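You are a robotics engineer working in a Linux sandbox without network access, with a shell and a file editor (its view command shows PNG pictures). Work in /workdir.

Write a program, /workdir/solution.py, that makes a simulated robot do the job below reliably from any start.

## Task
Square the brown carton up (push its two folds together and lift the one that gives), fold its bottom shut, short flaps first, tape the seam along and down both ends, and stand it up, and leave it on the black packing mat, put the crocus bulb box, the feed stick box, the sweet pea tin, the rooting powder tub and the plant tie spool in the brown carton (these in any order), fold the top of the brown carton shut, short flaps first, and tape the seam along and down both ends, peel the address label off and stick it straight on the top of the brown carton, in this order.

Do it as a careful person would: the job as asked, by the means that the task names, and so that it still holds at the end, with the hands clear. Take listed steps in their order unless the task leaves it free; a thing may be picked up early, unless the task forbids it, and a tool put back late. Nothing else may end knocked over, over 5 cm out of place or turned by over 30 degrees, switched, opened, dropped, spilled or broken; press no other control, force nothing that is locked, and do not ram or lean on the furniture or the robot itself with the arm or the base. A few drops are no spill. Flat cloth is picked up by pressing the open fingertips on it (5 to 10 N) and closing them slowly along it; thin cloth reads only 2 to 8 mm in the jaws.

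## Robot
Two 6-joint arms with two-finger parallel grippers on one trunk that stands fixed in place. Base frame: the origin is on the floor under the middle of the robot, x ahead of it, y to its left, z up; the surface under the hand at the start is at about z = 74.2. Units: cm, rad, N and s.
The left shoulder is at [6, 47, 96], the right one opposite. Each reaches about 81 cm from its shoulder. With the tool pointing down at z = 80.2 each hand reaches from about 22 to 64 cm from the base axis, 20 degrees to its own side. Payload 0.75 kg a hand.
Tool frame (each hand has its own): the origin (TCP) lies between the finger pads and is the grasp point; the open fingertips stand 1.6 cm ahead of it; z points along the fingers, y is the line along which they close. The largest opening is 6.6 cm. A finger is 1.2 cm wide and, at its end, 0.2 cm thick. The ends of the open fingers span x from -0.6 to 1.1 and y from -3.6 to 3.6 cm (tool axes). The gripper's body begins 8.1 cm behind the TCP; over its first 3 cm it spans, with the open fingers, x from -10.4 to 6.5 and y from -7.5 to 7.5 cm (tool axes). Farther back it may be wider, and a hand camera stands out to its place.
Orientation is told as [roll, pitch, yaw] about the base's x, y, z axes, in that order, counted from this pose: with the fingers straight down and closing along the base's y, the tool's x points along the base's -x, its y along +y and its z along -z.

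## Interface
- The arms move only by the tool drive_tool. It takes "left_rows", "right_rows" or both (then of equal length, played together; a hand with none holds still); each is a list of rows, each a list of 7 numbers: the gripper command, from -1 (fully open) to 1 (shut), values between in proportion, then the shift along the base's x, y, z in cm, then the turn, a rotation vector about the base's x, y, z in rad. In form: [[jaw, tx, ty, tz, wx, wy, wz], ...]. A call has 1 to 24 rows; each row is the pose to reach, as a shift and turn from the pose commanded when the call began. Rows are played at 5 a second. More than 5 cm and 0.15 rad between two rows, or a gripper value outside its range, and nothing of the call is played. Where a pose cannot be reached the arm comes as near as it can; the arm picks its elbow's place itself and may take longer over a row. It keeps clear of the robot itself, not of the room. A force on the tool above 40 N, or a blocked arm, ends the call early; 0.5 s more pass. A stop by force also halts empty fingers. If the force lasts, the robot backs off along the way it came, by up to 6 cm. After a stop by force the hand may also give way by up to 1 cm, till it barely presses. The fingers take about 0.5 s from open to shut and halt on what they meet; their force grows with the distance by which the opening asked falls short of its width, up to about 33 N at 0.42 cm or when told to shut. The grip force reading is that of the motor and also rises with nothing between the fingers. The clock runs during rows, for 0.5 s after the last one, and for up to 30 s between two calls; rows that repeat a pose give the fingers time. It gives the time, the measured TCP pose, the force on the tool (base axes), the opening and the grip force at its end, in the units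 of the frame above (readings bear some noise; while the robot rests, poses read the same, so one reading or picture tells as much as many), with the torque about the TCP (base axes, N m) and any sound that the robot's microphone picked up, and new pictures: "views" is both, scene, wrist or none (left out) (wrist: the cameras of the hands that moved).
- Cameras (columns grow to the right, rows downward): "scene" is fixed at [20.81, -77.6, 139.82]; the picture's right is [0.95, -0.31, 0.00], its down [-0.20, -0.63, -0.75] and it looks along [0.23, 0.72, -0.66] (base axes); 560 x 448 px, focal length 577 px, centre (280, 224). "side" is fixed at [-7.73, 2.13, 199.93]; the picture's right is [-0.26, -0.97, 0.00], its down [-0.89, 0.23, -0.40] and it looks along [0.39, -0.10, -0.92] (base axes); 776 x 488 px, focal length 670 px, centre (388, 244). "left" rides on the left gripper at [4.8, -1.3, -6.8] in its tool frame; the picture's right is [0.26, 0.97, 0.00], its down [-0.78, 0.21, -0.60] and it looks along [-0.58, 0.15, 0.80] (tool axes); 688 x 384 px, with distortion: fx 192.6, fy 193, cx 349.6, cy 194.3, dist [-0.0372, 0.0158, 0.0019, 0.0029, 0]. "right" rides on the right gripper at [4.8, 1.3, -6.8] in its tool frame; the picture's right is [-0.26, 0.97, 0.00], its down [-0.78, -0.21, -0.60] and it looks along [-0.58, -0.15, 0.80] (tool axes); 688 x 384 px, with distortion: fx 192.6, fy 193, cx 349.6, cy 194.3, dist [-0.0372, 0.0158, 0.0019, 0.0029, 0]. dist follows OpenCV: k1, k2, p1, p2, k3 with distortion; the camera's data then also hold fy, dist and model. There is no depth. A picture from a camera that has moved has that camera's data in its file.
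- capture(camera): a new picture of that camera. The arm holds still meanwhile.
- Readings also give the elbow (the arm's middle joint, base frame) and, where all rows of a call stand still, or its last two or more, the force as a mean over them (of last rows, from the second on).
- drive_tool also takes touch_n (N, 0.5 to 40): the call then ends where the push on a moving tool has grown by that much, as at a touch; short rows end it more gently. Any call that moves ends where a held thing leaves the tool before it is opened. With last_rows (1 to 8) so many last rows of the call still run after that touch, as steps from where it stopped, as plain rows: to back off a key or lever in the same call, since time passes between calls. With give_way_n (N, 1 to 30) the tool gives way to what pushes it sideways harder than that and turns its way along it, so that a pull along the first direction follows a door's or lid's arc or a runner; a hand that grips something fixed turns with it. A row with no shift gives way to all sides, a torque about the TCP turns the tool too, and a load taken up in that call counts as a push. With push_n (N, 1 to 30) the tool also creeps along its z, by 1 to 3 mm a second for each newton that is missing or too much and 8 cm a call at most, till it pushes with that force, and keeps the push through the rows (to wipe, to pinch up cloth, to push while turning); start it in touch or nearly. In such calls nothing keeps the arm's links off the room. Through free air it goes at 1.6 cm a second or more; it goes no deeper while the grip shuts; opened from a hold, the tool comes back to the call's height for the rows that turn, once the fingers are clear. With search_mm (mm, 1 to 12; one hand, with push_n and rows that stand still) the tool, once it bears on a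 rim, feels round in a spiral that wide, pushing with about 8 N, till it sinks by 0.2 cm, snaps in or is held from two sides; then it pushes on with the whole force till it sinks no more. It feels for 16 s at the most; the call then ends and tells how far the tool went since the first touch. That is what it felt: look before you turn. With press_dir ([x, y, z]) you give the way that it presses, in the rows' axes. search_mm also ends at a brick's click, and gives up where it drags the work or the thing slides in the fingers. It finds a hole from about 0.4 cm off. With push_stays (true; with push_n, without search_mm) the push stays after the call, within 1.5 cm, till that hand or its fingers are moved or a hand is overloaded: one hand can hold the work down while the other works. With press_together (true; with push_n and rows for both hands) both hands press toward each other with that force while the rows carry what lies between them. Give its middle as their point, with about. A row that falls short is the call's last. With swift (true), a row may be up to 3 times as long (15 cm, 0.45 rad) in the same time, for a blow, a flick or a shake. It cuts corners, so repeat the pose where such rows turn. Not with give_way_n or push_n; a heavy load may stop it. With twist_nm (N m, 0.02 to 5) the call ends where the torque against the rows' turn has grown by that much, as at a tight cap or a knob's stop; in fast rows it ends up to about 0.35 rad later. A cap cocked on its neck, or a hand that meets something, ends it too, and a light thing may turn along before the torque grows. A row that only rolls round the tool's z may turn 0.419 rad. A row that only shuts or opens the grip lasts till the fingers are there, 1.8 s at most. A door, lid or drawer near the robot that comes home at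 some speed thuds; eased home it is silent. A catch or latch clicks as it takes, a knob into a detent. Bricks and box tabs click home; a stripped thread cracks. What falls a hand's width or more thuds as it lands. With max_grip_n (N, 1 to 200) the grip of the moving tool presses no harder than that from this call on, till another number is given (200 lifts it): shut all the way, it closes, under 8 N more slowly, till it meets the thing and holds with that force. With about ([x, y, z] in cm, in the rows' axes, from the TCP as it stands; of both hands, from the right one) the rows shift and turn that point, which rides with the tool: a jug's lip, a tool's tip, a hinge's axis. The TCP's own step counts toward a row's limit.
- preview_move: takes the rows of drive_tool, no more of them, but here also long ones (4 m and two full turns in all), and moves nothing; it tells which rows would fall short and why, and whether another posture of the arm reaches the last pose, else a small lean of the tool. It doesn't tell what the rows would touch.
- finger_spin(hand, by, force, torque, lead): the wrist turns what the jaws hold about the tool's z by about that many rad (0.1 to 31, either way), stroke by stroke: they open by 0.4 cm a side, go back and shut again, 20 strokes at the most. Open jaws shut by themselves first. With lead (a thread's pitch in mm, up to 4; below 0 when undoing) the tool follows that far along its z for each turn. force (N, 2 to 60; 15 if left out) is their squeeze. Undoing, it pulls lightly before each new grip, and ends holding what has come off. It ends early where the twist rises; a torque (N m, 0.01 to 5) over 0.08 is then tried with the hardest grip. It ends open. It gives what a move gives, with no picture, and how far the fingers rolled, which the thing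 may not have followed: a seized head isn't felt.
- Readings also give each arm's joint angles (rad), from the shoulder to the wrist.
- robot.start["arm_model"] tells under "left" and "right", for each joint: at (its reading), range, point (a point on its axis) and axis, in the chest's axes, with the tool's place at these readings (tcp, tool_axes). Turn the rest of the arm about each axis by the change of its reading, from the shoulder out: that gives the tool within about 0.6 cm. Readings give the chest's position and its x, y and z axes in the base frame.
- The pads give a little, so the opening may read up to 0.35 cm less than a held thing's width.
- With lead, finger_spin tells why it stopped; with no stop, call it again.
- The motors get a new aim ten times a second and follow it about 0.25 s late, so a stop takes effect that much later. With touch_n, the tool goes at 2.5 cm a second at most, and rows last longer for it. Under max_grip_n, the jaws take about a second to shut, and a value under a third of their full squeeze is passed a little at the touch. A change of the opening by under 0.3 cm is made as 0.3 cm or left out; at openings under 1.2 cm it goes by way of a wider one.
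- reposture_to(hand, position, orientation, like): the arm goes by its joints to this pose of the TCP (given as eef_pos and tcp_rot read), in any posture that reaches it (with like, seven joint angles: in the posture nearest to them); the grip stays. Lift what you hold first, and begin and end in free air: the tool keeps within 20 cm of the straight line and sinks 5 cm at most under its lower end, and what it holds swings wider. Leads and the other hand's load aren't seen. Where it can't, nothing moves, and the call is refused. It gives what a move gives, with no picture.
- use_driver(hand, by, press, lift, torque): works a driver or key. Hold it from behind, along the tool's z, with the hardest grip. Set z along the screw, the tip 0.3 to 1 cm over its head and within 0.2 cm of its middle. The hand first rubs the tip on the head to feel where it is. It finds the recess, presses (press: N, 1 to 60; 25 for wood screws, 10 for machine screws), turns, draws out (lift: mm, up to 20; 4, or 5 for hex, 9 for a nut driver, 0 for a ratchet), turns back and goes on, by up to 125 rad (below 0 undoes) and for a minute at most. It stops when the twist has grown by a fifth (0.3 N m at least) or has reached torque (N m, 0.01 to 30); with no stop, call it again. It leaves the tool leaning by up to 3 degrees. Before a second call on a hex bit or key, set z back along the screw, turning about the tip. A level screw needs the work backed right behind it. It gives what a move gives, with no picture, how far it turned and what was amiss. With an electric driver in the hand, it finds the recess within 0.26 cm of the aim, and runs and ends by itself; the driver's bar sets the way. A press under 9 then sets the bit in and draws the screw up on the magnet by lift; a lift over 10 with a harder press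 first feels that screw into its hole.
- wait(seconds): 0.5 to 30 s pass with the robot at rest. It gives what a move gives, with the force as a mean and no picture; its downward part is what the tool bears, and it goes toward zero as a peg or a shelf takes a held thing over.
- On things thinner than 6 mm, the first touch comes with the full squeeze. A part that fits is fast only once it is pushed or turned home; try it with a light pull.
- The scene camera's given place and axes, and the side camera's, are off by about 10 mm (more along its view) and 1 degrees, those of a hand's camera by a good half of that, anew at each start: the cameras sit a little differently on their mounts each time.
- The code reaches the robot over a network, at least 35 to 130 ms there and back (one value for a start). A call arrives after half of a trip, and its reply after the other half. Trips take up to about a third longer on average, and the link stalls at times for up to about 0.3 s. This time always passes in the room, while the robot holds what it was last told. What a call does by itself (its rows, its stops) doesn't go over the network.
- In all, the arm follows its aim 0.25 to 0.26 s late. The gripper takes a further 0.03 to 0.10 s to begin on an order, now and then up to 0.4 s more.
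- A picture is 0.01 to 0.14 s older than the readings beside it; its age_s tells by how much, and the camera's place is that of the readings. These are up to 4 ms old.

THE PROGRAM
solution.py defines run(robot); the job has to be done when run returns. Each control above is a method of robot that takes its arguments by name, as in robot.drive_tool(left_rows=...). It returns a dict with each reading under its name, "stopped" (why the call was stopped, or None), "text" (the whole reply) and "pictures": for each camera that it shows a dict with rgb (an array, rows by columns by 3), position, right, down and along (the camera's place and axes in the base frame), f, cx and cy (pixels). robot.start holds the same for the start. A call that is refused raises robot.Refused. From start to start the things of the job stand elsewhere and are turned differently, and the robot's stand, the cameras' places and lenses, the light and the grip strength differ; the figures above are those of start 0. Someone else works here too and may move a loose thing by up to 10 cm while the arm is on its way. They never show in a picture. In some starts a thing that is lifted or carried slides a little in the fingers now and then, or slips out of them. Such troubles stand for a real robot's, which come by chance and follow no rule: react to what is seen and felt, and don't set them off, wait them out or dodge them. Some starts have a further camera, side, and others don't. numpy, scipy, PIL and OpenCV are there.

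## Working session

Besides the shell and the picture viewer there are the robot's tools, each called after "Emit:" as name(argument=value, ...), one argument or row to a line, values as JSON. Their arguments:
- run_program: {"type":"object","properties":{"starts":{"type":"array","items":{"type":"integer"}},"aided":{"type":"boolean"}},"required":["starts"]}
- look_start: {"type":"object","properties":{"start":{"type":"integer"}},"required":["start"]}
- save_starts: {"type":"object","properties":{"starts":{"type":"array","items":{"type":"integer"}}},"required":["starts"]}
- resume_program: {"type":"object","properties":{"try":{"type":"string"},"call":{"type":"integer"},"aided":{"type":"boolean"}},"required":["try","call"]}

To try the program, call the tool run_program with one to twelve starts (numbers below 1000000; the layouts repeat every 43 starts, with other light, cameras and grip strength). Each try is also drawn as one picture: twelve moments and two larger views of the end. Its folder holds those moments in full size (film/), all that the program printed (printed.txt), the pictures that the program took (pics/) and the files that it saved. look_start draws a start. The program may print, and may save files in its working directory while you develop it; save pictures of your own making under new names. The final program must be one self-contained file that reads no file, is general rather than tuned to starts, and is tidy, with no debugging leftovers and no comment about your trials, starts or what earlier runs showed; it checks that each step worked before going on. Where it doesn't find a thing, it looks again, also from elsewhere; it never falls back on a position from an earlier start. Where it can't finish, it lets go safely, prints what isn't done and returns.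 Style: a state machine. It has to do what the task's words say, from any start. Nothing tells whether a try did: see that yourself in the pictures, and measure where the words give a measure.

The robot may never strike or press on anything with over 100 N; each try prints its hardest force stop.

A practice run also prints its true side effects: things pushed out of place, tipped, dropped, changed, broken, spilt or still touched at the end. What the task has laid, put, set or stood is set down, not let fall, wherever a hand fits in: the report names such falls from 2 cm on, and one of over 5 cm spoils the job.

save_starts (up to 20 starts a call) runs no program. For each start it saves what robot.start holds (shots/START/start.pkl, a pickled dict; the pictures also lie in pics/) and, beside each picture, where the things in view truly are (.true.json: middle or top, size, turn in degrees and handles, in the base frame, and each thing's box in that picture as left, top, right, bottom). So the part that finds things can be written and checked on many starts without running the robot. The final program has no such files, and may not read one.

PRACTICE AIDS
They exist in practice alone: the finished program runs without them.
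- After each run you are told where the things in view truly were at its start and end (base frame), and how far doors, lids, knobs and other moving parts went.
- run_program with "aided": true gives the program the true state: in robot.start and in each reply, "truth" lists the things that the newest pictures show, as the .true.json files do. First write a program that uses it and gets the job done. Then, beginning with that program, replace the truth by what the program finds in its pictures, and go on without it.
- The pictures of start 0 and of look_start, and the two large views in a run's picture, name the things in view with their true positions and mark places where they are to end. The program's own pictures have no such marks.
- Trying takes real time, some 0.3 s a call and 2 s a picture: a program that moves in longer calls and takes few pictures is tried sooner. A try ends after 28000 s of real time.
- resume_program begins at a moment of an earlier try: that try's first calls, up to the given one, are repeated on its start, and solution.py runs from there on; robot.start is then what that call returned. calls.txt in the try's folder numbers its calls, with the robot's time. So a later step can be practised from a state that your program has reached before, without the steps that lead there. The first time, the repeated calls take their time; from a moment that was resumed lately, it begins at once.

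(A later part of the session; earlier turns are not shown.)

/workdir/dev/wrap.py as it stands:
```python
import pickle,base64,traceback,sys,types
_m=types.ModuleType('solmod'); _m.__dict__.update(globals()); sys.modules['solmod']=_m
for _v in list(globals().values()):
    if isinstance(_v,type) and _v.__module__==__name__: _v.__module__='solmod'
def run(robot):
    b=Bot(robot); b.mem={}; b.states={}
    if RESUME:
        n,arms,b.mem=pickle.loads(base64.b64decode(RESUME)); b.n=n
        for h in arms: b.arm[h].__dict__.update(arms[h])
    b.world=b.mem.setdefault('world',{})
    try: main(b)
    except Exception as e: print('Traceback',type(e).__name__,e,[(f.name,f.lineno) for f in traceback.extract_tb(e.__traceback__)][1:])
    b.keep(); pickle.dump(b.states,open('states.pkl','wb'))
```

```bash
cd /workdir && sed -n 420,930p src/70_job.py
```

```text
                    frame(inward * cos(pitch) - up * sin(pitch), up), -force * unit(corner))

        def hold(steps, **options):
            robot.move_both(lambda arm: [at_corner(arm, *step) for step in steps], touching=True, step=9, **options)

        robot.travel({arm: Goal(*at_corner(arm, start, carton.axes, 30, 0, 6)[:2]) for arm in robot.arms})
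        robot.settle(*robot.arms)
        hold([(start, carton.axes, 30, 0, out) for out in (4, 2, 1.2, 0.6, 0.2)]
             + [(start, carton.axes, 30, force) for force in (2, 5, 8, 10, 10)])
        span = norm(self.left.at - self.right.at)
        dbg('held %.2f' % span)
        hold([(start + (top - start) * [t * t, t * t, t], carton.axes, 30 - 20 * t) for t in np.linspace(0, 1, 9)]
             + [(top, about(carton.e - carton.n, angle) @ carton.axes, 10 * cos(angle)) for angle in range(5, 181, 5)])
        dbg('rolled %.2f' % norm(self.left.at - self.right.at))
        hold([(end + (top - end) * [t * t, t * t, t], between((end, landed), (top, over), t)[1], 28 * t - 38)
              for t in np.linspace(1, 0.04, 13)] + [(end - down * Z, landed, -38) for down in (0, 0.4, 0.8, 0.8)])
        dbg('landed %.2f' % norm(self.left.at - self.right.at))
        hold([(end + up * Z, landed, -38, force, out)
              for force, out, up in ((5, 0, -0.4), (0, 0, 0), (0, 1, 0), (0, 3, 0), (0, 5, 1), (0, 7, 4), (0, 8, 8), (0, 8, 12))])
        self.carton = Carton(UPRIGHT_RIM, (*end[:2], CLOSING_YAW + 90, 0, 0, 0, 0, 0))
        self.note(self.carton)
        return 'open_top'

    def open_top(self):
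        """Bend the long top flaps outward, to make way for the hand."""
        robot, carton = self.robot, self.carton
        self.locate(carton)

        def in_flap(arm, angle, force=0.0, up=0.0):
            out = -SIGN[arm.side] * carton.n
            face = out * cos(angle) - Z * sin(angle)
            return (carton.at(0, 0, up) + 7.5 * out + 5.5 * (out * sin(angle) + Z * cos(angle)) - 0.6 * face,
                    leaning(out, 40, out), force * face)

        robot.travel({arm: Goal(*in_flap(arm, -25, 0, 6)[:2], 0) for arm in robot.arms})
        robot.settle(*robot.arms)
        robot.move_both(lambda arm: [in_flap(arm, -25), in_flap(arm, -10, 1)]
                        + [in_flap(arm, angle, 2) for angle in np.linspace(0, 75, 9)], touching=True, step=1.5)
        dbg('splayed')
        robot.wait(2)
        robot.move_both(lambda arm: [in_flap(arm, 55, 0, 1), in_flap(arm, 20, 0, 3), in_flap(arm, 20, 0, 9)], step=2)
        carton.flaps[2:] = SPLAYED
        self.note(carton)
        self.locate(carton)
        check(carton.flaps_seen[2:].mean() < -15, 'the long top flaps are still in the way')
        return 'swing_round'

    def swing_round(self):
        """Take the carton by an end wall and turn it on the mat to where it is packed and shut."""
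        robot, right, carton = self.robot, self.right, self.carton
        start, end = carton.pose[:3], vec(*self.spot[:2], CLOSING_YAW + 180)

        def on_wall(share, up):
            x, y, yaw = start + (end - start) * share
            return vec(x, y, carton.rim + up) - 11.2 * azimuth(yaw), leaning(-azimuth(yaw + 90), 12, azimuth(yaw + 90))

        robot.travel({self.left: survey_goal(self.left, *SURVEY[-1]), right: Goal(*on_wall(0, 10), 5)})
        robot.move(right, on_wall(0, -0.3))
        robot.settle(right)
        robot.set_opening(right, 0, rows=2)
        dbg('wall')
        check(0.1 < right.width < 0.8, 'the end wall is not in the hand')
        robot.move(right, *[on_wall(share, -0.2) for share in np.linspace(0, 1, 13)], step=2, touching=True)
        robot.set_opening(right, 4.3)
        robot.shift(right, 11 * Z)
        carton.pose = vec(*end[:2], CLOSING_YAW, *carton.pose[[3, 5, 4, 7, 6]])
        self.note(carton)
        self.locate(carton)
        return 'pack'

    # ------------------------------------------------------------------------ the goods

    def grips(self, arm, thing, place, need, pitches=PITCHES, rolls=(0,), skip=()):
        """The ways (turn, pitch, roll) for a hand to come down astride a thing there with room to spare, handiest first."""
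        ahead = heading(place[:2] - arm.true.shoulder[:2])
        turns = sorted(range(0, 360, 180 if thing.period else 30), key=lambda turn: abs(wrap(place[2] + turn - ahead)))
        for roll, pitch, turn in product(rolls if thing.period else (0,), pitches, turns):
            tip, tool = astride(thing, place, turn, pitch, roll)[:2]
            if all(self.robot.clearance(arm, Goal(tip + up * Z, tool), (thing.name, *skip)) > need for up in (0.6, HOVER)):
                yield turn, pitch, roll

    def plan(self, arm, thing, places):
        """A grip on the thing, and the first of the places where it can be set down with that grip; or None."""
        for need in (0.9, 0.4, 0):
            tried = set()
            for grip in self.grips(arm, thing, thing.place, need, rolls=ROLLS):
                for place in () if grip[1] in tried else places:
                    for release in self.grips(arm, thing, place, need, grip[1:2]):
                        return grip, place, release
                tried.add(grip[1])

    def hover_over(self, arm, thing, grip):
        """Bring the hand over a thing, with its camera looking at a slant, and see that the thing is still there."""
        robot, before = self.robot, thing.pose
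        tip, tool = astride(thing, thing.place, *grip)[:2]
        goals = [Goal(tip + HOVER * Z + share * max(0, 3 + 0.15 * grip[1]) * np.cross(tool[:, 1], -Z), tool) for share in (1, 0.5, 0)]
        robot.travel({arm: next((goal for goal in goals if robot.clearance(arm, goal) > 0.8), goals[-1])})
        views = self.eyes.look(arm.side)
        if not (thing.track(views) or thing.track(views + self.eyes.look(*(name for name in self.eyes.mounts if name != arm.side)))):
            self.look_for(thing)
            raise Failed('the %s is not where it was' % thing.name)
        self.note(thing)
        check(norm((thing.pose - before) * [1, 1, 0.1]) < 2.5, 'the %s has moved' % thing.name)

    def pick_up(self, arm, thing, grip):
        """Look at the thing from just above, take it and lift it."""
        robot = self.robot
        self.hover_over(arm, thing, grip)
        tip, tool = astride(thing, thing.place, *grip)[:2]
        robot.move(arm, (tip + 4 * Z, tool), (tip + 3 * Z,))
        robot.settle(arm)
        robot.move(arm, (tip,), step=1)
        robot.settle(arm, within=0.35, times=1)
        good_dbg('astride %s' % (grip,), arm, thing)
        check(arm.at[2] - tip[2] < 1, 'a finger has landed on the %s' % thing.name)
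        if grip[2]:
            robot.move(arm, (tip - 0.03 * abs(grip[2]) * Z,), touching=True)
        robot.set_opening(arm, 0, rows=2)
        self.in_hand = arm, thing, (tip, tool)
        self.check_grip()
        del robot.room[thing.name]
        ends = np.outer([-1, 0, 1], np.cross(tool[:, 1], Z)) * (thing.size[0] - thing.size[1]) / 2
        arm.carried = np.c_[(thing.centre + ends - tip) @ tool + TIP, np.full(3, thing.size[1] / 2 + 0.2)]
        robot.move(arm, (tip + HOVER * Z,), step=2)
        good_dbg('lifted', arm, thing)

    def check_grip(self):
        arm, thing, _ = self.in_hand
        check(-0.8 < arm.width - thing.size[1] < 0.6, 'the %s is not in the hand' % thing.name)

    def set_down(self, tip, tool, up=HOVER, width=None):
        """Carry the thing in the hand to above its place, lower it, let go and draw back."""
        robot, (arm, thing, _) = self.robot, self.in_hand
        robot.travel({arm: Goal(tip + up * Z, tool, 0)}, speed=0.8)
        if width is None:
            self.check_grip()
        robot.move(arm, (tip + 2.5 * Z,), step=2.5)
        robot.settle(arm)
        robot.move(arm, (tip + 0.1 * Z,), step=0.8, touching=True)
        good_dbg('set', arm, thing)
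        if width is None:
            self.check_grip()
            check(arm.at[2] - tip[2] < 2, 'the %s does not go down to its place' % thing.name)
        robot.set_opening(arm, min(FULL_WIDTH, arm.width + 1.2), rows=2)
        self.in_hand = None
        arm.empty_hand()
        robot.move(arm, (tip + 3 * Z - 1.5 * tool[:, 1] * tool[2, 1],), step=1.5, touching=True)
        robot.move(arm, (tip + up * Z,), opening=FULL_WIDTH)
        good_dbg('left', arm, thing)

    def bring(self, arm, thing, places):
        """Move a thing to the first of the places that will do. False if the arm has no way to."""
        plan = self.plan(arm, thing, places)
        if plan:
            grip, place, release = plan
            self.park(self.robot.other(arm))
            self.pick_up(arm, thing, grip)
            self.set_down(*astride(thing, place, *release)[:2])
            thing.pose, thing.base = place[:3], place[3]
            self.note(thing)
        return bool(plan)

    def look_for(self, thing):
        """Look all over the bench for one of the goods."""
        robot, views = self.robot, []
        for pose in (SURVEY[k] for k in (7, 4, 0, 5, 3, 1)):
            goals = {arm: survey_goal(arm, *pose) for arm in robot.arms}
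            robot.travel({arm: goal for arm, goal in goals.items() if robot.clearance(arm, goal) > 2})
            views += self.eyes.look(*(SIGN if views else self.eyes.mounts))
            for thing.base in sorted({thing.base, TABLE_Z}, reverse=True) if len(views) > 5 else ():
                if self.see(thing, views):
                    return
        raise Failed('the %s is not to be seen' % thing.name)

    def keep_out(self):
        """Where no goods may stand: round the carton's spot, and where goods pass from hand to hand."""
        return [Solid(at_height(self.spot, TABLE_Z), (33, 33, 20), round=True),
                Solid(self.stage, (13, 13, 20), round=True)]

    def is_in_the_way(self, thing):
        robot, zones = self.robot, self.keep_out()[:1 if thing is self.goods[0] else 2]
        if any(thing.solid().distance(at_height(zone.centre, thing.centre[2])) < zone.half[0] for zone in zones):
            return True
        others = [name for name in robot.room if name != thing.name]
        if self.carton.flat and max(robot.clearance(self.left, self.at_fold(self.left, self.carton.pose, 0, 0.9, lean), others)
                                    for lean in (2, 14)) < -0.2:
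            return True
        robot.room['open carton'] = Carton(UPRIGHT_RIM, (*self.spot[:2], CLOSING_YAW, 0, 0, 0, SPLAYED, SPLAYED)).solid()
        hemmed_in = not any(self.grips(self.left, thing, thing.place, 0.3, rolls=ROLLS[:3], skip=[other.name for other in self.goods]))
        del robot.room['open carton']
        return hemmed_in

    def free_places(self, thing, shunned):
        """Places to the left of the mat that are clear of everything and far from the shunned things, the nearest first."""
        x, y = self.mat.pose[:2]
        solids = Solids(self.keep_out() + [other.solid() for other in self.goods if other is not thing]
                        + [Solid(other.centre, (2 * NEAR - 10, 2 * NEAR - 10, 20), round=True) for other in shunned])
        places = [vec(px, py, heading(vec(px, py) - self.left.true.shoulder[:2]), TABLE_Z)
                  for px in np.arange(x - 9, x + 19, 3) for py in np.arange(max(y + 31, 12), 50, 3)]
        places = [place for place in places if solids.distance(at_height(place, TABLE_Z + 1)) > thing.size[0] / 2 + 3.5]
        return sorted(places, key=lambda place: norm(place[:2] - thing.pose[:2]))

    def move_aside(self, thing, shunned=()):
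        """Bring a thing to a free place; the right hand passes it on by way of the flat carton."""
        x, y = self.carton.pose[:2]
        return (self.bring(self.left, thing, self.free_places(thing, shunned))
                or self.carton.flat and thing.base == TABLE_Z
                and self.bring(self.right, thing, [vec(x - 3, min(y + 12, 0), yaw, MAT_Z + 1.1) for yaw in (90, 60)]))

    def clear_round(self, thing):
        """Move aside one of the goods that hem a thing in."""
        gaps = {other: norm(other.centre - thing.centre) for other in self.goods if other is not thing}
        check(any(self.move_aside(other, [thing]) for other in sorted(gaps, key=gaps.get) if gaps[other] < NEAR),
              'no hand gets at the %s' % thing.name)

    def make_room(self):
        """Move aside the goods that will be in the way, or that no hand will get at once the carton stands."""
        in_the_way = sorted(filter(self.is_in_the_way, self.goods), key=lambda thing: (-thing.base, -thing.pose[1]))
        if not in_the_way:
            return 'square_up' if self.carton.flat else 'pack'
        if not any(map(self.move_aside, in_the_way)):
            self.clear_round(in_the_way[0])
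        return 'make_room'

    def pack(self):
        """Put the next of the goods into the carton: the left hand brings it near, the right one puts it in."""
        robot, right, carton, thing = self.robot, self.right, self.carton, self.goods[0]
        pitches = (-15, -10, -20, -5, -25)
        grip = next(self.grips(right, thing, thing.place, 0.3, pitches), None)
        if grip is None:
            places = [vec(*(self.stage[:2] + way), yaw, TABLE_Z) for way in product((0, 2), (0, 2, -2, 4)) for yaw in (65, 50, 80)]
            places = [place for place in places if any(self.grips(right, thing, place, 0.9, pitches))]
            if not self.bring(self.left, thing, places):
                self.clear_round(thing)
            return 'pack'
        self.straighten()
        self.park(self.left)
        self.pick_up(right, thing, grip)
        across, up, roll = SLOTS[thing.name]
        slot = vec(*carton.at(0, across)[:2], carton.pose[2], FLOOR_Z + up)
        self.set_down(*astride(thing, slot, 0, grip[1], roll)[:2], up=20 - up)
        self.goods.pop(0)
        return 'pack' if self.goods else 'fold_short_flaps'

    # ------------------------------------------------------------------------ taping

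    def rolling_up(self):
        """Stops for the roller's lower end while the gun, which is too heavy to lift flat, rolls upright on it."""
        lying, upright = frame(-Z, self.gun.axes[:, 0]), gun_tool(CLOSING_YAW, 10)
        shares = np.linspace(self.handle_roll() / 87, 1, 16)
        tools = [between((ZERO, lying), (ZERO, upright), share)[1] for share in shares]
        aside = np.clip(35 + self.gun.pose[1] - self.carton.pose[1], 0, 6) * np.clip(4 * (shares - shares[0]), 0, 1)
        return [(at_height(self.gun.pose, TABLE_Z + 0.1 + 1.2 * norm(tool[:2, 2])) - way * Y, tool)
                for tool, way in zip(tools, aside)]

    def handle_roll(self):
        """By how much the hand must roll at the gun's handle for the forearm to stay within its range."""
        def spare(roll):
            return min(0.05, margin(self.right.true.inverse(*self.at_handle(roll=roll), bend=-1)))
        return max((10.5, 12, 14, 16, 18), key=spare)

    def at_handle(self, up=0.0, ahead=0.0, roll=None):
        axes, roll = self.gun.axes, (roll or self.handle_roll()) + 0.3 * up
        return at_height(self.gun.pose, 76.25 + up) + axes @ vec(ahead - 18.6, 3.36, 0), axes @ about(X, roll) @ frame(-Z, X)

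    def bend_right_wrist(self, bend):
        """Swing the wrist over to its other bend, at a place with free air all round."""
        tools = {1: DOWN, -1: about(X, 20) @ frame(-Z, X)}
        for place in (vec(36, -48, 95), vec(34, -54, 98), vec(38, -52, 101)):
            if self.right.bend != bend:
                self.robot.travel({self.right: Goal(place, tools[-bend], self.right.opening, ZERO)})
                with suppress(Failed):
                    self.robot.reposture(self.right, place, tools[bend], bend)
        check(self.right.bend == bend, 'the right wrist does not swing over')

    def hover_over_gun(self):
        for up in (17, 21, 15, 19):
            before = self.gun.pose
            self.robot.travel({self.right: Goal(*self.at_handle(up, 4), FULL_WIDTH, ZERO)})
            views = self.eyes.look('right')
            seen = self.gun.track(views) or self.see(self.gun, views + self.eyes.look('scene'))
            self.note(self.gun)
            if seen and norm((self.gun.pose - before) * [1, 1, 0.2]) < 3:
                return
        raise Failed('the tape gun is not to be seen')

    def take_gun(self):
        robot, right = self.robot, self.right
        self.bend_right_wrist(-1)
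        self.hover_over_gun()
        robot.move(right, self.at_handle(6), opening=4.3)
        robot.move(right, self.at_handle(), step=1.2)
        robot.settle(right)
        robot.set_opening(right, 0, rows=2)
        dbg('gun')
        self.in_hand = right, self.gun, None
        check(1.6 < right.width < 3.3, 'the tape gun is not in the hand')
        del robot.room[self.gun.name]
        right.point, right.load = ROLLER + 2.9 * Z, (0.002, GUN_MIDDLE)
        robot.move(right, *self.rolling_up(), step=1.5, touching=True)
        right.load, right.carried = (0.005, GUN_MIDDLE), GUN_BALLS
        robot.shift(right, 4.7 * Z)
        dbg('up')
        check(abs(right.width - 2.1) < 0.3, 'the tape gun sits askew in the hand')

    def put_gun_back(self):
        robot, right = self.robot, self.right
        stops = self.rolling_up()[::-1]
        robot.travel({right: Goal(stops[0][0] + 6.7 * Z, stops[0][1], 0, ROLLER + 2.9 * Z)})
        robot.move(right, (stops[0][0] + 1.2 * Z,), step=1.5)
        right.load = (0.002, GUN_MIDDLE)
        robot.move(right, *stops, touching=True)
        right.empty_hand()
        right.point = ZERO
        robot.move(right, self.at_handle(), step=1, touching=True)
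        robot.set_opening(right, 4.3, rows=2)
        self.in_hand = None
        self.note(self.gun)
        robot.move(right, self.at_handle(7))
        self.bend_right_wrist(1)

    def on_seam(self, s, up, tilt, down=0.0, aside=0.0):
        """A stop for the roller's axle, at a place along the seam and above the carton's rim."""
        return self.carton.at(s, 0.45 + aside, up), gun_tool(self.carton.pose[2], tilt), -down * Z

    def feel_end(self, end, up, tilt):
        """Creep up to an end wall till the roller is held back. Gives where along the seam it first touched."""
        robot, right, lags = self.robot, self.right, []
        robot.move(right, *[self.on_seam(end * s, up, tilt) for s in (15, 14.2)], step=0.5, touching=True)
        for s in np.arange(13.9, 10, -0.3):
            robot.move(right, self.on_seam(end * s, up, tilt), touching=True)
            lags.append(end * (right.at - right.wanted) @ self.carton.e)
            if lags[-1] > np.median(lags) + 0.45:
                print('#lags', s, np.round(np.array(lags) * 10).astype(int))
                return s + lags[-1] - np.median(lags)
        raise Failed('the roller finds no end wall')

    def tape_end(self, end, heights, tilt):
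        """Press the tape on an end wall till it is heard to catch, and roll it on: briefly, for the push twists the gun in the fingers."""
        robot, right, carton = self.robot, self.right, self.carton
        wall = self.feel_end(end, heights[0], tilt)
        carton.pose[:2] += end * (wall - 12.4) * carton.e[:2]

        def heard(aside, *stops):
            robot.sounds, give = '', right.softness(carton.e)
            robot.move(right, *[self.on_seam(end * (12.4 - give * force), heights[0] + share * (heights[1] - heights[0]), tilt, 0, aside)
                                for share, force in stops], touching=True)
            gun_dbg(carton)
            return 'rip' in robot.sounds

        for force, aside in product((4.3, 5.3), (0, -1.3, 1.3)):
            if heard(aside, (0, -1.5), (0, 0), (0, 2), (0, force), (0, force), (0, force), (0, -1.5)):
                break
        else:
            raise Failed('the tape does not catch on an end wall')
        check(any(heard(aside, (0, 0), (0, 2), *[(share, force + more + share) for share in np.linspace(0, 1, 6)], (1, 0))
                  for more in (0, 1, 2)), 'the tape does not stick to an end wall')
        carton.pose[:2] += aside / 2 * carton.n[:2]

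    def tape_seam(self):
        """Lay the tape up one end wall, along the seam and down the other wall, and tear it off over the blade."""
        robot, left, right, carton = self.robot, self.left, self.right, self.carton

        def roll(*stops):
            robot.move(right, *[self.on_seam(*stop) for stop in stops], step=1, touching=True)
            gun_dbg(carton)

        def steepest(s, tilts):
            return max(tilts, key=lambda tilt: min(1.0, robot.clearance(right, Goal(*self.on_seam(s, -4.2, tilt)[:2], 0, ROLLER), ['carton'])))

        hold, side = carton.at(1, 4, 0.55), azimuth(carton.pose[2] + 122)
        first, last = steepest(15, range(-30, -5, 5)), steepest(-15, range(67, 57, -3))
        dbg('tilt %d %d' % (first, last))
        robot.travel({right: Goal(*self.on_seam(15, -4, first)[:2], 0, ROLLER)})
        robot.settle(right)
        self.tape_end(1, (-3.1, 0.6), first)
        robot.sounds = ''
        roll((14.1, 0.8, first), (14.1, 3.5, -15), (9.5, 3.5, -10), (9.4, 1.8, -10, 8), (3, 1.8, -5, 8))
        check(norm(right.at - right.wanted) < 1.5, 'the roller does not get round the corner')
        robot.move(left, (None, None, ZERO), (left.wanted + 3 * Z - carton.e,))
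        robot.travel({left: Goal(hold + 7 * side + 2.5 * Z, leaning(side, 58, -Z), 0)})
        roll((-3.5, 1.8, 10, 8), (-9, 1.7, 25, 8))
        robot.move(left, (hold + 1.5 * Z,))
        robot.move(left, (hold, None, -16 * Z), touching=True)
        roll((-12.3, 1.4, 30, 6), (-13.6, 1, 36, 5), (-14.4, 0.2, 50), (-14.8, -0.5, last))
        check(robot.sounds.count('rip') > 3, 'the tape does not stick along the seam')
        self.tape_end(-1, (-0.6, -3.7), last)
        robot.move(right, self.on_seam(-19, -4, 45), self.on_seam(-22, 5, 23), step=1)
        check('snap' in robot.sounds, 'the tape is not cut')

    # ------------------------------------------------------------------------ the label

    def slide_over(self):
        """Slide the carton to the left of the mat, out of the way to the label."""
        self.locate(self.carton)
        self.slide_carton(vec(*self.mat.pose[:2], 0) + vec(-1, 11, 15))
        return 'put_label_on'

    def put_label_on(self):
        """Peel the label off by its free end, lay it along the seam, pin it with the left hand and let go."""
        robot, left, right, carton, label = self.robot, self.left, self.right, self.carton, self.label
        self.locate(label, [right])
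        self.bend_right_wrist(-1)
        ahead = label.axes[:, 0]
        pinch = at_height(label.centre - 3.6 * ahead, label.base + label.size[2] - 0.15)
        tool = max((label_tool(label.pose[2], dip) for dip in (22, 28, 34)),
                   key=lambda tool: min(0.8, robot.clearance(right, Goal(pinch - 2 * ahead, tool, 3), ['feeder', 'label'])))
        robot.travel({right: Goal(pinch - 5 * ahead + Z, tool, 3), left: self.on_label(3, 8, 8, 0)})
        robot.move(right, (pinch - 2.5 * ahead,), step=1.5)
        robot.settle(right)
        robot.move(right, (pinch,), step=0.7, touching=True)
        robot.set_opening(right, 0, rows=2)
        good_dbg('pinched', right, label, 'right')
        robot.move(right, *[(pinch - back * ahead + up * Z,) for back, up in ((6, 6), (10, 9), (10, 14))], step=0.8)
        good_dbg('peeled', right, label, 'right', 'scene')
        right.carried = LABEL_BALLS
        robot.travel({right: Goal(carton.at(-1.5, 0, 12), label_tool(carton.pose[2]), 0)}, speed=0.5)
        robot.move(right, (carton.at(-1.5, 0, 8.4),), step=1.5)
        robot.settle(right)
        good_dbg('over', right, label, 'right', 'left')
        check(not label.track(self.eyes.look('scene')), 'the label is still on its feeder')
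        robot.rows_per_call = 8
        robot.move(right, *[(carton.at(s, 0, up),) for s, up in ((-1.5, 5.4), (-2.6, 3.4), (-3.4, 1.6))], step=0.7)
        good_dbg('laid', right, label, 'left')
        robot.move(left, self.on_label(3, 0, 2.5)[:2])
        robot.move(left, (carton.at(3, 0, 0.5),), (None, None, -8 * Z), step=1, touching=True)
        robot.set_opening(right, 1.3, rows=2)
        right.empty_hand()
        robot.move(right, (carton.at(-8.4, 0, 1.6),), step=0.6, touching=True)
        robot.move(right, (carton.at(-12, 0, 8),), (carton.at(-14, -5, 14),))
        good_dbg('out', right, label, 'left')
        label.pose, label.base = carton.pose[:3].copy(), carton.rim + 0.4 - label.size[2]
        return 'press_label'

    def on_label(self, s, n, up, opening=3.2):
        carton = self.carton
        return Goal(carton.at(s, n, up), leaning(carton.n, 42, -carton.n), opening)

    def press_label(self):
        """Dab the label down all over with the left fingertips."""
        robot, left, carton, label = self.robot, self.left, self.carton, self.label
        robot.move(left, (None, None, ZERO), (left.wanted + 2 * Z,))
        robot.move(left, self.on_label(3, 0, 3)[:2], opening=3.2)
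        before = label.centre
        for along, across in product((3.2, -3.2), (0, 2.7, -2.7)):
            place = at_height(before, carton.rim + 0.5) + label.axes @ vec(along, across, 0)
            robot.move(left, (place + 2 * Z,), (place,), (None, None, -8 * Z), step=1.5, touching=True)
            robot.move(left, (None, None, ZERO), (place + 2.5 * Z,), step=1.5)
            good_dbg('dab', left, label)
        self.locate(label, [left])
        check(norm(label.centre - before) < 1.3, 'the label is not pressed down all over')
        check(abs(wrap(label.pose[2] - carton.pose[2], 180)) < 8, 'the label is not straight')
        return 'done'

    # ------------------------------------------------------------------------ troubles

    def draw_back(self, arm):
        """Bring a hand out of touch, the way it came and up."""
        with suppress(Failed):
            self.robot.move(arm, (None, None, ZERO), touching=True)
        if arm.width > 0.2 and not (self.in_hand and self.in_hand[0] is arm):
            self.robot.set_opening(arm, max(arm.width, 4))
        for way in (2 * Z - arm.tool[:, 2], Z, -arm.tool[:, 2]):
            try:
                return self.robot.shift(arm, unit(way) * np.clip(97 - arm.wanted[2], 0.1, 12), step=1.5)
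            except Failed:
                continue

    def free_hands(self):
        """Draw the hands back, and put what one of them holds back where it was."""
        for arm in self.right, self.left:
            self.draw_back(arm)
        if self.in_hand:
            arm, thing, taken = self.in_hand
            if thing is self.gun and arm.width > 1:
                self.put_gun_back()
            elif arm.width > 1:
                self.set_down(*taken, width=arm.width)
            self.in_hand = None
            arm.empty_hand()
            self.note(thing)
        if self.label.base == TABLE_Z:
            self.bend_right_wrist(1)
            self.park(self.left, self.right)
            for arm in self.robot.arms:
                self.robot.reposture(arm, arm.p + Z, arm.tool, 1)

    def step(self, state):
        """Run a state and give the next one. After a trouble, free the hands and try again."""
        for self.attempt in range(TRIES):
            try:
                return getattr(self, state)()
            except Failed as trouble:
                print('%s: %s' % (state, trouble))
            for _ in range(2):
                with suppress(Failed):
                    self.free_hands()
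                    break
        raise Failed('it did not work in %d tries' % TRIES)


def run(robot):
    job, state = Job(robot), 'survey'
    try:
        while state != 'done':
            state = job.step(state)
    except (Failed, robot.Refused) as trouble:
        print('Not done: %s and all after it (%s).' % (state.replace('_', ' '), trouble))
```

```bash
cd /workdir && cat src/20_arms.py && cat mk && cat dev2/wrap.py && cat tmp/look.py tmp/x6.py
```

```text
# ---------------------------------------------------------------------------- arm control

STIFFNESS = vec(86, 265, 227, 70, 75, 15)                   # of the joints, N m / rad
FRICTION = {'left': vec(.0051, .0098, .0083, .0025, .0022, .006),       # by which they trail, rad
            'right': vec(.0062, .0062, .0098, .0025, .0022, .003)}
SAG = {'left': vec(.007, .002, .009, .001), 'right': vec(.0005, -.0005, .006, .0027)}
SOFTNESS = vec(1, 1, 1, 3.3, 3, 3)
ROW_SHIFT, ROW_TURN = 4.9, 0.147

Goal = namedtuple('Goal', 'place tool opening point', defaults=(FULL_WIDTH, TIP))


class Arm:
    """One arm: where it truly is, where it should be, and the command that brings it there.

    The arm is built a little differently from what the robot is told, sags, and trails by friction.
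    All poses here are true ones; only `aim`, the pose last commanded, is in the robot's own terms.
    """

    def __init__(self, side, reply):
        self.side = side
        self.told, self.true = Linkage(side), Linkage(side)
        self.bias = np.zeros(6)         # what is left of the trailing, learned in free air
        self.drift = np.zeros(6)        # the way each joint last went, -1 to 1
        self.point = TIP                # of the tool: places and forces are told for it
        self.empty_hand()
        self.read(reply)
        self.opening = self.width
        self.restart()

    def empty_hand(self):
        self.load, self.carried = (0.0, ZERO), np.zeros((0, 4))

    def read(self, reply):
        def reading(name):
            return np.array(reply[self.side + '_' + name], float)
        tool = Rotation.from_euler('xyz', reading('tcp_rot')).as_matrix() @ DOWN
        coarse = np.delete(reading('joint angles'), 2)
        fine = self.told.inverse(reading('eef_pos'), tool, coarse)
        self.q = fine if fine is not None and norm(fine - coarse) < 0.05 else coarse
        self.p, self.tool = self.true.forward(self.q)
        self.width, self.grip = float(reading('gripper_width')), float(reading('gripper_force'))
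        self.push = norm(reading('contact_force'))

    def restart(self, aim=None):
        """Go on from where the arm stands, under a command that may be only roughly known."""
        self.aim, self.unsure = aim or self.told.forward(self.q), aim is None
        self.goal, self.goal_q, self.force = (self.p, self.tool), self.q.copy(), ZERO
        self.drift = np.zeros(6)

    def correct(self, change):
        """Take in a change of the joints' offsets and of the shoulder's place and axes."""
        true = self.true
        true.offset, true.shoulder = true.offset + change[:6], true.shoulder + change[6:9]
        true.axes = rotation(change[9:]) @ true.axes
        (self.p, self.tool), self.goal = true.forward(self.q), true.forward(self.goal_q)

    def learn(self):
        """Put down to the model whatever the arm, resting in free air, is off its goal."""
        error = self.q - self.goal_q
        if self.unsure:
            self.aim = self.told.forward(self.told.inverse(*self.aim, self.q) + error)
        else:
            self.bias = self.bias + error
        self.goal_q, self.unsure = self.q.copy(), False

    @property
    def bend(self):
        return np.sign(self.goal_q[4])

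    @property
    def at(self):
        return self.p + self.tool @ self.point

    @property
    def wanted(self):
        return self.goal[0] + self.goal[1] @ self.point

    def posture(self, p, tool, bend=None):
        q = self.true.posture(p, tool, bend or self.bend, spare=0.012)
        if q is None:
            raise Unreachable('the %s arm cannot reach %s' % (self.side, p.round()))
        return q

    def sag(self, q):
        p, tool, axes, places = self.true.chain(q)
        masses = np.array([places[2], places[3], places[3] + 10 * tool[:, 2],
                           places[3] + 10 * tool[:, 0], p + tool @ self.load[1]])
        levers = (np.cross(masses[:, None] - places, -Z) * axes).sum(2) / 30
        levers[0, 2:] = levers[1, 3:] = 0
        return SOFTNESS * (np.r_[SAG[self.side], self.load[0]] @ levers)

    def softness(self, way):
        """How far the tool's point yields that way to one newton."""
        return ((way @ self.true.jacobian(self.goal_q, self.point)[:3]) ** 2 / STIFFNESS).sum() / 100

    def line(self, *stops, step=3.0, opening=None):
        """Rows (opening, TCP, axes, force) that lead the tool's point straight through the stops.

        A stop is (place, axes, force); what is None or left out stays as it was.
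        """
        opening = self.opening if opening is None else opening
        old, point, rows = (self.wanted, self.goal[1], self.force), self.point, []
        for stop in stops:
            new = [was if now is None else now for was, now in zip(old, (*stop, None, None))]
            turn = norm(rotvec_of(new[1] @ old[1].T))
            count = int(max((norm(new[0] - old[0]) + turn * norm(point)) / step, turn / 0.1,
                            norm(new[2] - old[2]) / 4) - 1e-6) + 1
            for share in np.arange(1, count + 1) / count:
                place, tool = between(old, new, share)
                rows.append((opening, place - tool @ point, tool, old[2] + (new[2] - old[2]) * share))
            old = new
        return rows

    def commands(self, rows):
        """For each row the pose to command, and the arm's state after it."""
        q, drift, bias, result = self.goal_q, self.drift, self.bias, []
        for opening, p, tool, force in rows:
            last, q = q, self.true.inverse(p, tool, q)
            if margin(q) < 0:
                raise Unreachable('the %s arm cannot reach %s' % (self.side, p.round()))
            drift = np.clip(drift + (q - last) / 0.0015, -1, 1)
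            bias = bias * np.exp(-norm(q - last) / 1.2)
            press = self.true.jacobian(q, self.point)[:3].T @ force / 100 / STIFFNESS
            aim = self.told.forward(q - bias - self.sag(q) + FRICTION[self.side] * drift + press)
            result.append(dict(aim=aim, opening=opening, goal=(p, tool), goal_q=q, drift=drift, bias=bias,
                               force=force))
        return result


class Robot:
    """The two arms, moved in true coordinates."""

    def __init__(self, link):
        self.link = link
        self.left, self.right = self.arms = [Arm(side, link.start) for side in SIGN]
        self.room = {}                  # obstacles by name
        self.rows_per_call = 24
        self.sounds = ''

    def other(self, arm):
        return self.left if arm is self.right else self.right

    def call(self, control, **arguments):
        try:
            reply = getattr(self.link, control)(**arguments)
        except self.link.Refused as refusal:
            reply = self.link.wait(seconds=0.5)
            for arm in self.arms:
                arm.read(reply)
                arm.restart()
            raise Failed('a call was refused (%s)' % refusal)
        if 'left_eef_pos' in reply:
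            for arm in self.arms:
                arm.read(reply)
        self.sounds += str(reply.get('heard') or '')
        return reply

    def play(self, paths, free=()):
        """Play rows on one or both arms. `free` names those that end in free air."""
        length = max(map(len, paths.values()))
        plans = [arm.commands(rows + rows[-1:] * (length - len(rows))) for arm, rows in paths.items()]
        steps, last = [], [arm.aim for arm in paths]
        for states in zip(*plans):
            count = 1 + int(max(max(norm(state['aim'][0] - was[0]) / ROW_SHIFT,
                                    norm(rotvec_of(state['aim'][1] @ was[1].T)) / ROW_TURN)
                                for state, was in zip(states, last)))
            steps += [[dict(state, aim=between(was, state['aim'], k / count)) for state, was in zip(states, last)]
                      for k in range(1, count + 1)]
            last = [state['aim'] for state in states]
        for first in range(0, len(steps), self.rows_per_call):
            batch = dict(zip(paths, zip(*steps[first:first + self.rows_per_call])))
            reply = self.call('drive_tool', **{arm.side + '_rows': [
                [self.jaw(state['opening']), *(state['aim'][0] - arm.aim[0]).tolist(),
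                 *rotvec_of(state['aim'][1] @ arm.aim[1].T).tolist()] for state in states]
                for arm, states in batch.items()})
            for arm, states in batch.items():
                vars(arm).update(states[-1])
            if reply['stopped'] or any('out of reach' in key for key in reply):
                for arm in paths:
                    arm.restart()
                raise Failed('an arm was stopped (%s)' % (reply['stopped'] or 'out of reach'))
        for arm in free:
            arm.learn()

    @staticmethod
    def jaw(opening):
        return float(np.clip(1 - 2 * opening / FULL_WIDTH, -1, 1))

    def move(self, arm, *stops, touching=False, **options):
        """Lead one hand through the stops; see Arm.line."""
        self.play({arm: arm.line(*stops, **options)}, free=() if touching else [arm])

    def move_both(self, stops, touching=False, **options):
        """Lead both hands through their stops, which the function `stops` gives for an arm."""
        self.play({arm: arm.line(*stops(arm), **options) for arm in self.arms}, free=() if touching else self.arms)

    def shift(self, arm, way, **options):
        self.move(arm, (arm.wanted + way, None, ZERO), **options)

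    def settle(self, *arms, within=0.12, times=2):
        """Correct what the arms, in free air, are still off their goals."""
        for _ in range(times):
            off = [arm for arm in arms if norm(arm.at - arm.wanted) > within]
            if off:
                self.play({arm: [(arm.opening, *arm.goal, arm.force)] for arm in off}, free=off)

    def feel(self, arms, way, reach):
        """Lead the hands on in small steps till each, having begun to move, is held back."""
        going = set()
        for _ in range(int(reach / 0.2)):
            before = {arm: arm.at for arm in arms}
            self.play({arm: arm.line((arm.wanted + 0.2 * way,)) for arm in arms})
            progress = {arm: (arm.at - before[arm]) @ way for arm in arms}
            arms = [arm for arm in arms
                    if progress[arm] > 0.07 or (arm.wanted - arm.at) @ way < (0.2 if arm in going else 0.6)]
            going.update(arm for arm in arms if progress[arm] > 0.12)
            if not arms:
                return
        raise Failed('a hand feels nothing where it should')

    def rise(self, arm, height):
        """Raise a hand by so much in ever smaller steps, so that no joint has to turn back, and let it rest there."""
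        level = arm.at[2] + height
        for _ in range(8):
            if level - arm.at[2] > 0.06:
                self.move(arm, (arm.wanted + 0.7 * (level - arm.at[2]) * Z,), touching=True)
        arm.learn()
        arm.goal = arm.p, arm.tool

    def set_opening(self, arm, opening, rows=1):
        arm.opening = opening
        if self.call('drive_tool', **{arm.side + '_rows': [[self.jaw(opening), 0, 0, 0, 0, 0, 0]] * rows})['stopped']:
            arm.restart()

    def wait(self, seconds):
        self.call('wait', seconds=seconds)

    def reposture(self, arm, p, tool, bend):
        """Swing the arm by its joints to a pose, with the wrist bent the given way."""
        q = arm.posture(p, tool, bend)
        aim = arm.told.forward(q - arm.sag(q))
        self.call('reposture_to', hand=arm.side, position=aim[0].tolist(), like=np.insert(q, 2, 0).tolist(),
                  orientation=Rotation.from_matrix(aim[1] @ DOWN).as_euler('xyz').tolist())
        arm.restart(aim)
        arm.bias = arm.q - q

    def planner(self, arm, opening, other_q=None, skip=()):
        other = self.other(arm)
        other_q = other.goal_q if other_q is None else other_q
        return Planner(arm.true, np.vstack([hand_balls(opening), arm.carried]),
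                       [solid for name, solid in self.room.items() if name not in skip],
                       arm_balls(other.true, other_q, np.vstack([hand_balls(other.width), other.carried])))

    def clearance(self, arm, goal, skip=()):
        """How far the arm would be from all obstacles at a goal; far below zero if that is out of reach."""
        q = arm.true.posture(goal.place - goal.tool @ goal.point, goal.tool, arm.bend)
        return -99.0 if q is None else self.planner(arm, goal.opening, skip=skip).clearance([q])[0, :-1].min()

    def travel(self, goals, speed=1.0):
        """Bring hands to {arm: Goal} round all obstacles, together where that is safe."""
        paths, balls = {}, []
        ends = {arm: arm.posture(place - tool @ point, tool) for arm, (place, tool, _, point) in goals.items()}
        for arm in sorted(goals, key=lambda arm: -min(5, self.planner(arm, FULL_WIDTH).clearance([ends[arm]])[0, -1])):
            opening, arm.point = goals[arm][2:]
            planner = self.planner(arm, max(arm.width, opening), ends[self.other(arm)] if paths else None)
            way = timed(arm.true, planner.route(arm.goal_q, ends[arm]), speed)
            paths[arm] = [(opening, *arm.true.forward(q), ZERO) for q in way]
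            balls.append([arm_balls(arm.true, q, planner.hand) for q in way])
        together = False
        if len(balls) == 2:
            gaps = [ball_gap(*(b[min(k, len(b) - 1)] for b in balls)) for k in range(max(map(len, balls)))]
            together = min(gaps) > min(6, gaps[0] - 0.2, gaps[-1] - 0.2)
        for part in [paths] if together else [{arm: rows} for arm, rows in paths.items()]:
            self.play(part, free=part)


#!/usr/bin/env python3
# mk [-r RUN[,RUN] STATE[:k]|CALL] [NAME=value ...] [files...]
import sys,pickle,os,py_compile,glob
os.chdir('/workdir'); a=sys.argv[1:]; res={}
if a and a[0]=='-r':
    for run in sorted(r for p in a[1].split(',') for r in glob.glob('runs/%s*'%p)):
        if not os.path.exists(run+'/states.pkl'): continue
        S=pickle.load(open(run+'/states.pkl','rb')); name,_,k=a[2].partition(':')
        hits=[n for n,v in S.items() if v[0]==name or str(n)==name]
        if len(hits)>int(k or 0): n=hits[int(k or 0)]; res[S[n][1]]=S[n][2]; print(run[5:],n,end='; ')
    a=a[3:]
opt=dict(COUNT=999,STOP=None,FIRST=None,SIDE=False,QUIET=False,DUMP=False,ARMS='lr',FLAPS='')
for x in a:
    if '=' in x: k,v=x.split('=',1); opt[k]=int(v) if v.isdigit() else v
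src=''.join(open(f).read() for f in sorted(glob.glob('src/*.py'))+[x for x in a if '=' not in x])
src+='\n'+''.join('%s=%r\n'%kv for kv in opt.items())+'RESUME=%r\n'%res+open('dev2/wrap.py').read()
open('solution.py','w').write(src); py_compile.compile('solution.py',doraise=True)

# ======== development wrapper
import pickle,base64,traceback,sys,types,zlib,time
np.set_printoptions(suppress=True,linewidth=220,precision=1)
_m=types.ModuleType('solmod'); sys.modules['solmod']=_m
TIMES=[]
class Link:
    def __init__(s,r,n=0):
        s.r=r; s.n=n; s.start=dict(r.start); s.Refused=r.Refused; s.truth=r.start.get('truth') or []; s.clock=r.start['clock']; s.last=r.start; s.known={}
        if not SIDE and 'pictures' in s.start: s.start['pictures']={k:v for k,v in s.start['pictures'].items() if k!='side'}
    def __getattr__(s,name):
        if name.startswith('__'): raise AttributeError(name)
        def f(**kw):
            t0=time.time(); c0=s.clock
            try: rep=getattr(s.r,name)(**kw)
            finally: TIMES.append((s.n+1,name,round(c0,1),round(time.time()-t0,1)))
            s.n+=1; s.clock=rep.get('clock',s.clock)
            if 'left_eef_pos' in rep: s.last=rep
            s.truth=rep.get('truth') or s.truth
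            watch(s)
            if rep.get('stopped'): print('  #%d STOP'%s.n,str(rep['stopped'])[:110])
            for k in rep:
                if 'out of reach' in k: print('  #%d REACH'%s.n,k[:5],str(rep[k])[:150])
            if rep.get('heard'): print('  #%d heard'%s.n,str(rep['heard']).replace('rip, ','r')[:80])
            return rep
        return f
    def __reduce__(s): return (int,())
MOVERS=('centre_flat_carton','press_folds','bend_over','stand_on_top','turn_over','swing_round','slide_over')
def watch(s):
    fs=[f.name for f in traceback.extract_stack()[2:-2]]; fs=[f for f in fs if hasattr(Job,f) or f in ('travel','settle','set_opening')]; fs=[f for f in fs if f!='step']
    held=JOB.in_hand[1].name if 'JOB' in globals() and JOB.in_hand else '?'
    for t in s.truth:
        n=t['name']
        if 'centre' not in t or 'carton ' in n: continue
        p=vec(*t['centre'],t.get('yaw',0),t.get('tilt',0)); q=s.known.get(n)
        if q is None: s.known[n]=p; continue
        d=p-q; d[3]=wrap(d[3])
        if norm(d[:3])>0.9 or abs(d[3])>6 or abs(d[4])>8:
            s.known[n]=p
            inside=hasattr(JOB.carton,'rim') and n!='brown carton' and norm(p[:2]-JOB.carton.pose[:2])<9 and 'set_down' not in fs
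            if held in n or inside or (n=='brown carton' and any(f in MOVERS for f in fs) and 'travel' not in fs) or ('label' in n and 'put_label_on' in fs): continue
            print('  #%d MOVED'%s.n,n,'by',d,'in','>'.join(fs[-3:]))
def T(name):
    for t in LINK.truth:
        if t['name']==name: return t
def carton_truth():
    o=[]
    for t in LINK.truth:
        n=t['name']
        if n=='brown carton': o.append('_%s y%.0f t%.0f'%(vec(*t['centre']),t['yaw'],t['tilt']))
        elif 'now' in t and (not FLAPS or 'wall' in n or FLAPS in n): o.append('%s%d'%(''.join(w[0] for w in n.split()[2:]),t['now']))
    return ' '.join(sorted(o))
def dbg(tag='',*cams):
    for c in cams: LINK.capture(camera=c)
    if QUIET: return
    print('#%d'%LINK.n,tag,*['%s%s F%s w%.1f'%(a.side[0],a.at-a.wanted,np.round(LINK.last[a.side+'_contact_force']).astype(int),a.width) for a in JOB.robot.arms if a.side[0] in ARMS],carton_truth())
def good_dbg(tag,arm,thing,*cams):
    if QUIET>1: return
    for c in cams[:0 if QUIET else 9]: LINK.capture(camera=c)
    t=T(thing.name); c=JOB.carton; s=''
    if t:
        d=vec(*t['centre'])-arm.at; s='rel%s z%.1f yaw%.0f tilt%.0f'%(d,t['centre'][2],t['yaw'],t['tilt'])
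        if hasattr(c,'rim'): k=vec(*t['centre'])-c.at(); s+=' sn%s'%vec(k@c.e,k@c.n)
    print('#%d'%LINK.n,tag,arm.side[0],arm.at-arm.wanted,'w%.2f'%arm.width,s)
def gun_dbg(carton,cam='scene'):
    if QUIET: return
    LINK.capture(camera=cam); R=JOB.right; e,n,c=carton.e,carton.n,carton.at(); d=R.at-c; g=T('red tape gun'); tr=''
    if g:
        v=vec(*g['handles'][0])-g['centre']; th=np.degrees(np.arctan2(-v@e,v[2]))-10.2; p=g['centre']+gun_tool(carton.pose[2],th)@about(X,-GUN_ROLL)@vec(14.15,5.05,0)-c; w=unit(v); side=np.degrees(np.arcsin(w@n)); tr=vec(p@e,p@n-15*(w@n),p[2],th,side,g['yaw'],g['tilt'])
        open('gun.txt','a').write(repr((LINK.n,g,T('brown carton'),R.p.tolist(),R.tool.tolist(),carton.pose.tolist(),carton.rim))+'\n')
        if T('brown carton'):
            t=T('brown carton'); ee=azimuth(t['yaw']); cc=vec(*t['centre'])-7.67*np.cross(Z,ee)*(1 if carton.rim<90 else -1); ee=ee*np.sign(ee@e); k=c+tr[0]*e+tr[1]*n-cc; tr=vec(k@ee,k@np.cross(Z,ee),*tr[2:5])
    print('#%d'%LINK.n,vec(d@e,d@n,d[2]),'rel',tr,'F',np.round(np.array(LINK.last['right_contact_force'])@carton.axes).astype(int),'w%.2f'%R.width,true_carton(carton))
def true_carton(carton):
    t=T('brown carton')
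    if not t: return ''
    e=azimuth(t['yaw']); c=vec(*t['centre'])-7.67*np.cross(Z,e)*(1 if carton.rim<90 else -1); d=c-carton.at()
    return 'carton off %s'%vec(d@carton.e,d@carton.n,wrap(t['yaw']-carton.pose[2],180))
def overlay(views,shapes,name):
    ims=[]
    for v in views:
        im=v.rgb[:,:,::-1].copy(); im[~v.open]=im[~v.open]*0.7+np.array([60,0,0]); pts=[]
        for faces in shapes:
            for P in faces[0]:
                for a,b in zip(P,np.roll(P,1,0)):
                    L=a+(b-a)*np.linspace(0,1,8)[:,None]; L=L[v.homogeneous(L)[:,2]>1]
                    if len(L)>1:
                        uv=v.pixels(L); uv=uv[np.abs(uv).max(1)<3000]; pts.append(uv)
                        if len(uv)>1: cv2.polylines(im,[(uv*16).astype(np.int32)],False,(0,0,255),1,cv2.LINE_AA,4)
        c=np.median(np.vstack(pts),0) if pts else np.array([300,200]); x=int(np.clip(c[0]-190,0,im.shape[1]-380)); y=int(np.clip(c[1]-170,0,im.shape[0]-340))
        ims.append(im[y:y+340,x:x+380])
    cv2.imwrite(name,np.hstack(ims))
_track=Thing.track
def track(s,views,guess=None,spread=1.0,**k):
    g=vec(*(s.pose if guess is None else guess)); _r=s.refine; Q=[]
    def refine(*a,**kw): Q.append(_r(*a,**kw)); return Q[-1]
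    s.refine=refine
    try: ok=_track(s,views,guess,spread,**k)
    finally: del s.refine
    if STATE!='survey':
        p,q=Q[-1]; print('#%d see %s'%(LINK.n,s.name),p,'q%.1f'%q,'moved %.1f'%norm((p-g)[:2]),(true_carton(s) if hasattr(s,'rim') else '')+carton_truth() if s.name=='carton' else T(s.name) and (T(s.name)['centre'],T(s.name).get('yaw'),T(s.name).get('tilt')))
        overlay(views,s.shapes(p[None]),'fit%03d_%s.png'%(LINK.n,s.name.split()[0]))
        if DUMP:
            for v in views: v.colours=None
            pickle.dump((views,s,g,p,LINK.truth),open('fit%03d.pkl'%LINK.n,'wb'))
    return ok
Thing.track=track
_m.__dict__.update(globals())
for _v in list(globals().values()):
    if isinstance(_v,type) and _v.__module__==__name__: _v.__module__='solmod'
def key_of(rep): return tuple(np.round([rep['clock'],*rep['left_eef_pos'],*rep['right_eef_pos']],1))
def run(robot):
    global LINK,JOB,STATE
    stdout=sys.stdout; sys.stdout=open('log.txt','w',buffering=1)
    states={}; LINK=Link(robot); STATE='survey'; t0=time.time()
    if robot.start['clock']>0.5:
        key=min(RESUME,key=lambda k:sum(abs(a-b)*w for a,b,w in zip(k,key_of(robot.start),[0.1]+[1]*6)))
        assert abs(key[0]-robot.start['clock'])<15,'wrong call'
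        LINK.n,STATE,JOB=pickle.loads(zlib.decompress(base64.b64decode(RESUME[key]))); JOB.robot.link=LINK; STATE=FIRST or STATE
    else: JOB=Job(LINK)
    try:
        while True:
            states[LINK.n]=(STATE,key_of(dict(LINK.last,clock=LINK.clock)),base64.b64encode(zlib.compress(pickle.dumps((LINK.n,STATE,JOB)))).decode())
            if STATE=='done' or (STATE==STOP and len(states)>1) or len(states)>COUNT: break
            print('== #%d t%.0f r%.0f'%(LINK.n,LINK.clock,time.time()-t0),STATE)
            STATE=globals()[STATE](JOB) if STATE.startswith('x_') else JOB.step(STATE) if hasattr(JOB,'step') else getattr(JOB,STATE)()
    except Exception as e: print('Traceback',type(e).__name__,e,[(f.name,f.lineno) for f in traceback.extract_tb(e.__traceback__)][1:])
    print('end #%d t%.0f real %.0f'%(LINK.n,LINK.clock,time.time()-t0)); pickle.dump(states,open('states.pkl','wb')); pickle.dump((t0,time.time(),TIMES),open('times.pkl','wb'))
    sys.stdout.close(); sys.stdout=stdout
    print(time.strftime('%H:%M:%S',time.gmtime(t0)),*[l[:150] for l in open('log.txt') if not l.startswith(('#','==','  #'))],sep=' ',end='')
def x_ends(self,name):
    robot,c=self.robot,self.carton; ims=[]
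    for arm,s in ((self.right,1),(self.left,-1))[bool(self.in_hand):]:
        t=c.at(11.3*s,0,-3); goals=[]
        for dip,turn,roll,d in product((30,45,20,55),(0,30,-30),(-X,-Z,Y,-Y,X),(20,25)):
            sight=-(s*azimuth(c.pose[2]+turn)*cos(dip)+Z*sin(dip))
            g=Goal(t-d*sight,frame(sight,roll)@about(Y,15),point=self.eyes.mounts[arm.side][0])
            if robot.clearance(arm,g)>2.5: goals.append(g); break
        if not goals: print('no view',s); ims.append(np.zeros((300,300,3),np.uint8)); continue
        try: robot.travel({arm:goals[0]})
        except Failed as e: print('no view',e); ims.append(np.zeros((300,300,3),np.uint8)); continue
        v=self.eyes.look(arm.side)[0]
        u,w=v.pixels(t[None])[0].astype(int); im=cv2.copyMakeBorder(v.rgb[:,:,::-1].copy(),200,200,200,200,0)
        ims.append(cv2.resize(im[w+115:w+285,u+115:u+285],(300,300),interpolation=cv2.INTER_CUBIC))
    cv2.imwrite(name,np.hstack(ims))
_pga=Job.put_gun_away
def put_gun_away(self):
    nxt=_pga(self); x_ends(self,'ends_%s.png'%('bottom' if nxt=='turn_over' else 'top')); return nxt
Job.put_gun_away=put_gun_away
def x_seal(self):
    self.attempt=0
    try: self.seal()
    except Failed as e:
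        print('FAILED',e)
        for arm in self.right,self.left: self.draw_back(arm)
    else: self.robot.move(self.left, (None, None, ZERO), (self.left.wanted + 6 * self.carton.n + 5 * Z,))
    if self.in_hand: self.robot.travel({self.right:Goal(*self.on_seam(22,8,-10)[:2],0,ROLLER)})
    LINK.capture(camera='scene'); x_ends(self,'ends.png')
    return 'done'
def in_hand():
    LINK.capture(camera='right'); g=T('red tape gun'); R=JOB.right
    if not g: return '-'
    h=(vec(*g['handles'][0])-R.p)@R.tool; c=(vec(*g['centre'])-R.p)@R.tool; d=c-h
    return 'h%s lean %.1f w%.2f'%(h,np.degrees((d[2]-0.23)/9.35),R.width)
def x_pick(self):
    robot,right=self.robot,self.right
    self.park(self.left)
    self.bend_right_wrist(-1); home=self.gun.pose.copy()
    for k,(dz,load,low,step) in enumerate(VAR):
        self.hover_over_gun(); p=self.gun.pose.copy()
        robot.move(right, self.at_handle(6), opening=4.3)
        robot.move(right, self.at_handle(dz), step=1.2)
        robot.settle(right)
        robot.set_opening(right, 0, rows=2)
        o=['w%.2f'%(right.width)]
        self.in_hand = right, self.gun, None
        del robot.room[self.gun.name]
        right.point, right.load = ROLLER + (2.9+dz) * Z, load
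        S=[(a-low*Z*min(1,(len(self.rolling_up())-1-i)/4),b) for i,(a,b) in enumerate(self.rolling_up())]
        robot.move(right, *S, step=step, touching=True); o.append(in_hand())
        right.load, right.carried = (0.005, GUN_MIDDLE), GUN_BALLS
        robot.shift(right, 4.7 * Z); o.append(in_hand())
        print('#',dz,load[0],low,step,p,*o)
        self.gun.pose=home+[0,0.5,0.5]; stops = self.rolling_up()[::-1]
        robot.move(right, (stops[0][0] + 1.2 * Z,stops[0][1]), step=1.5)
        right.load = load
        robot.move(right, *stops, touching=True)
        right.empty_hand()
        right.point = ZERO
        robot.move(right, self.at_handle(dz), step=1, touching=True)
        robot.set_opening(right, 4.3, rows=2)
        self.in_hand = None
        self.note(self.gun)
        robot.move(right, self.at_handle(7))
    return 'done'
VAR=[(-0.15,l,low,3) for _ in range(3) for l,low in (((0.002,GUN_MIDDLE),0),((0.003,ZERO),0),((0.003,ZERO),0.5),((0.003,ZERO),1))]
```

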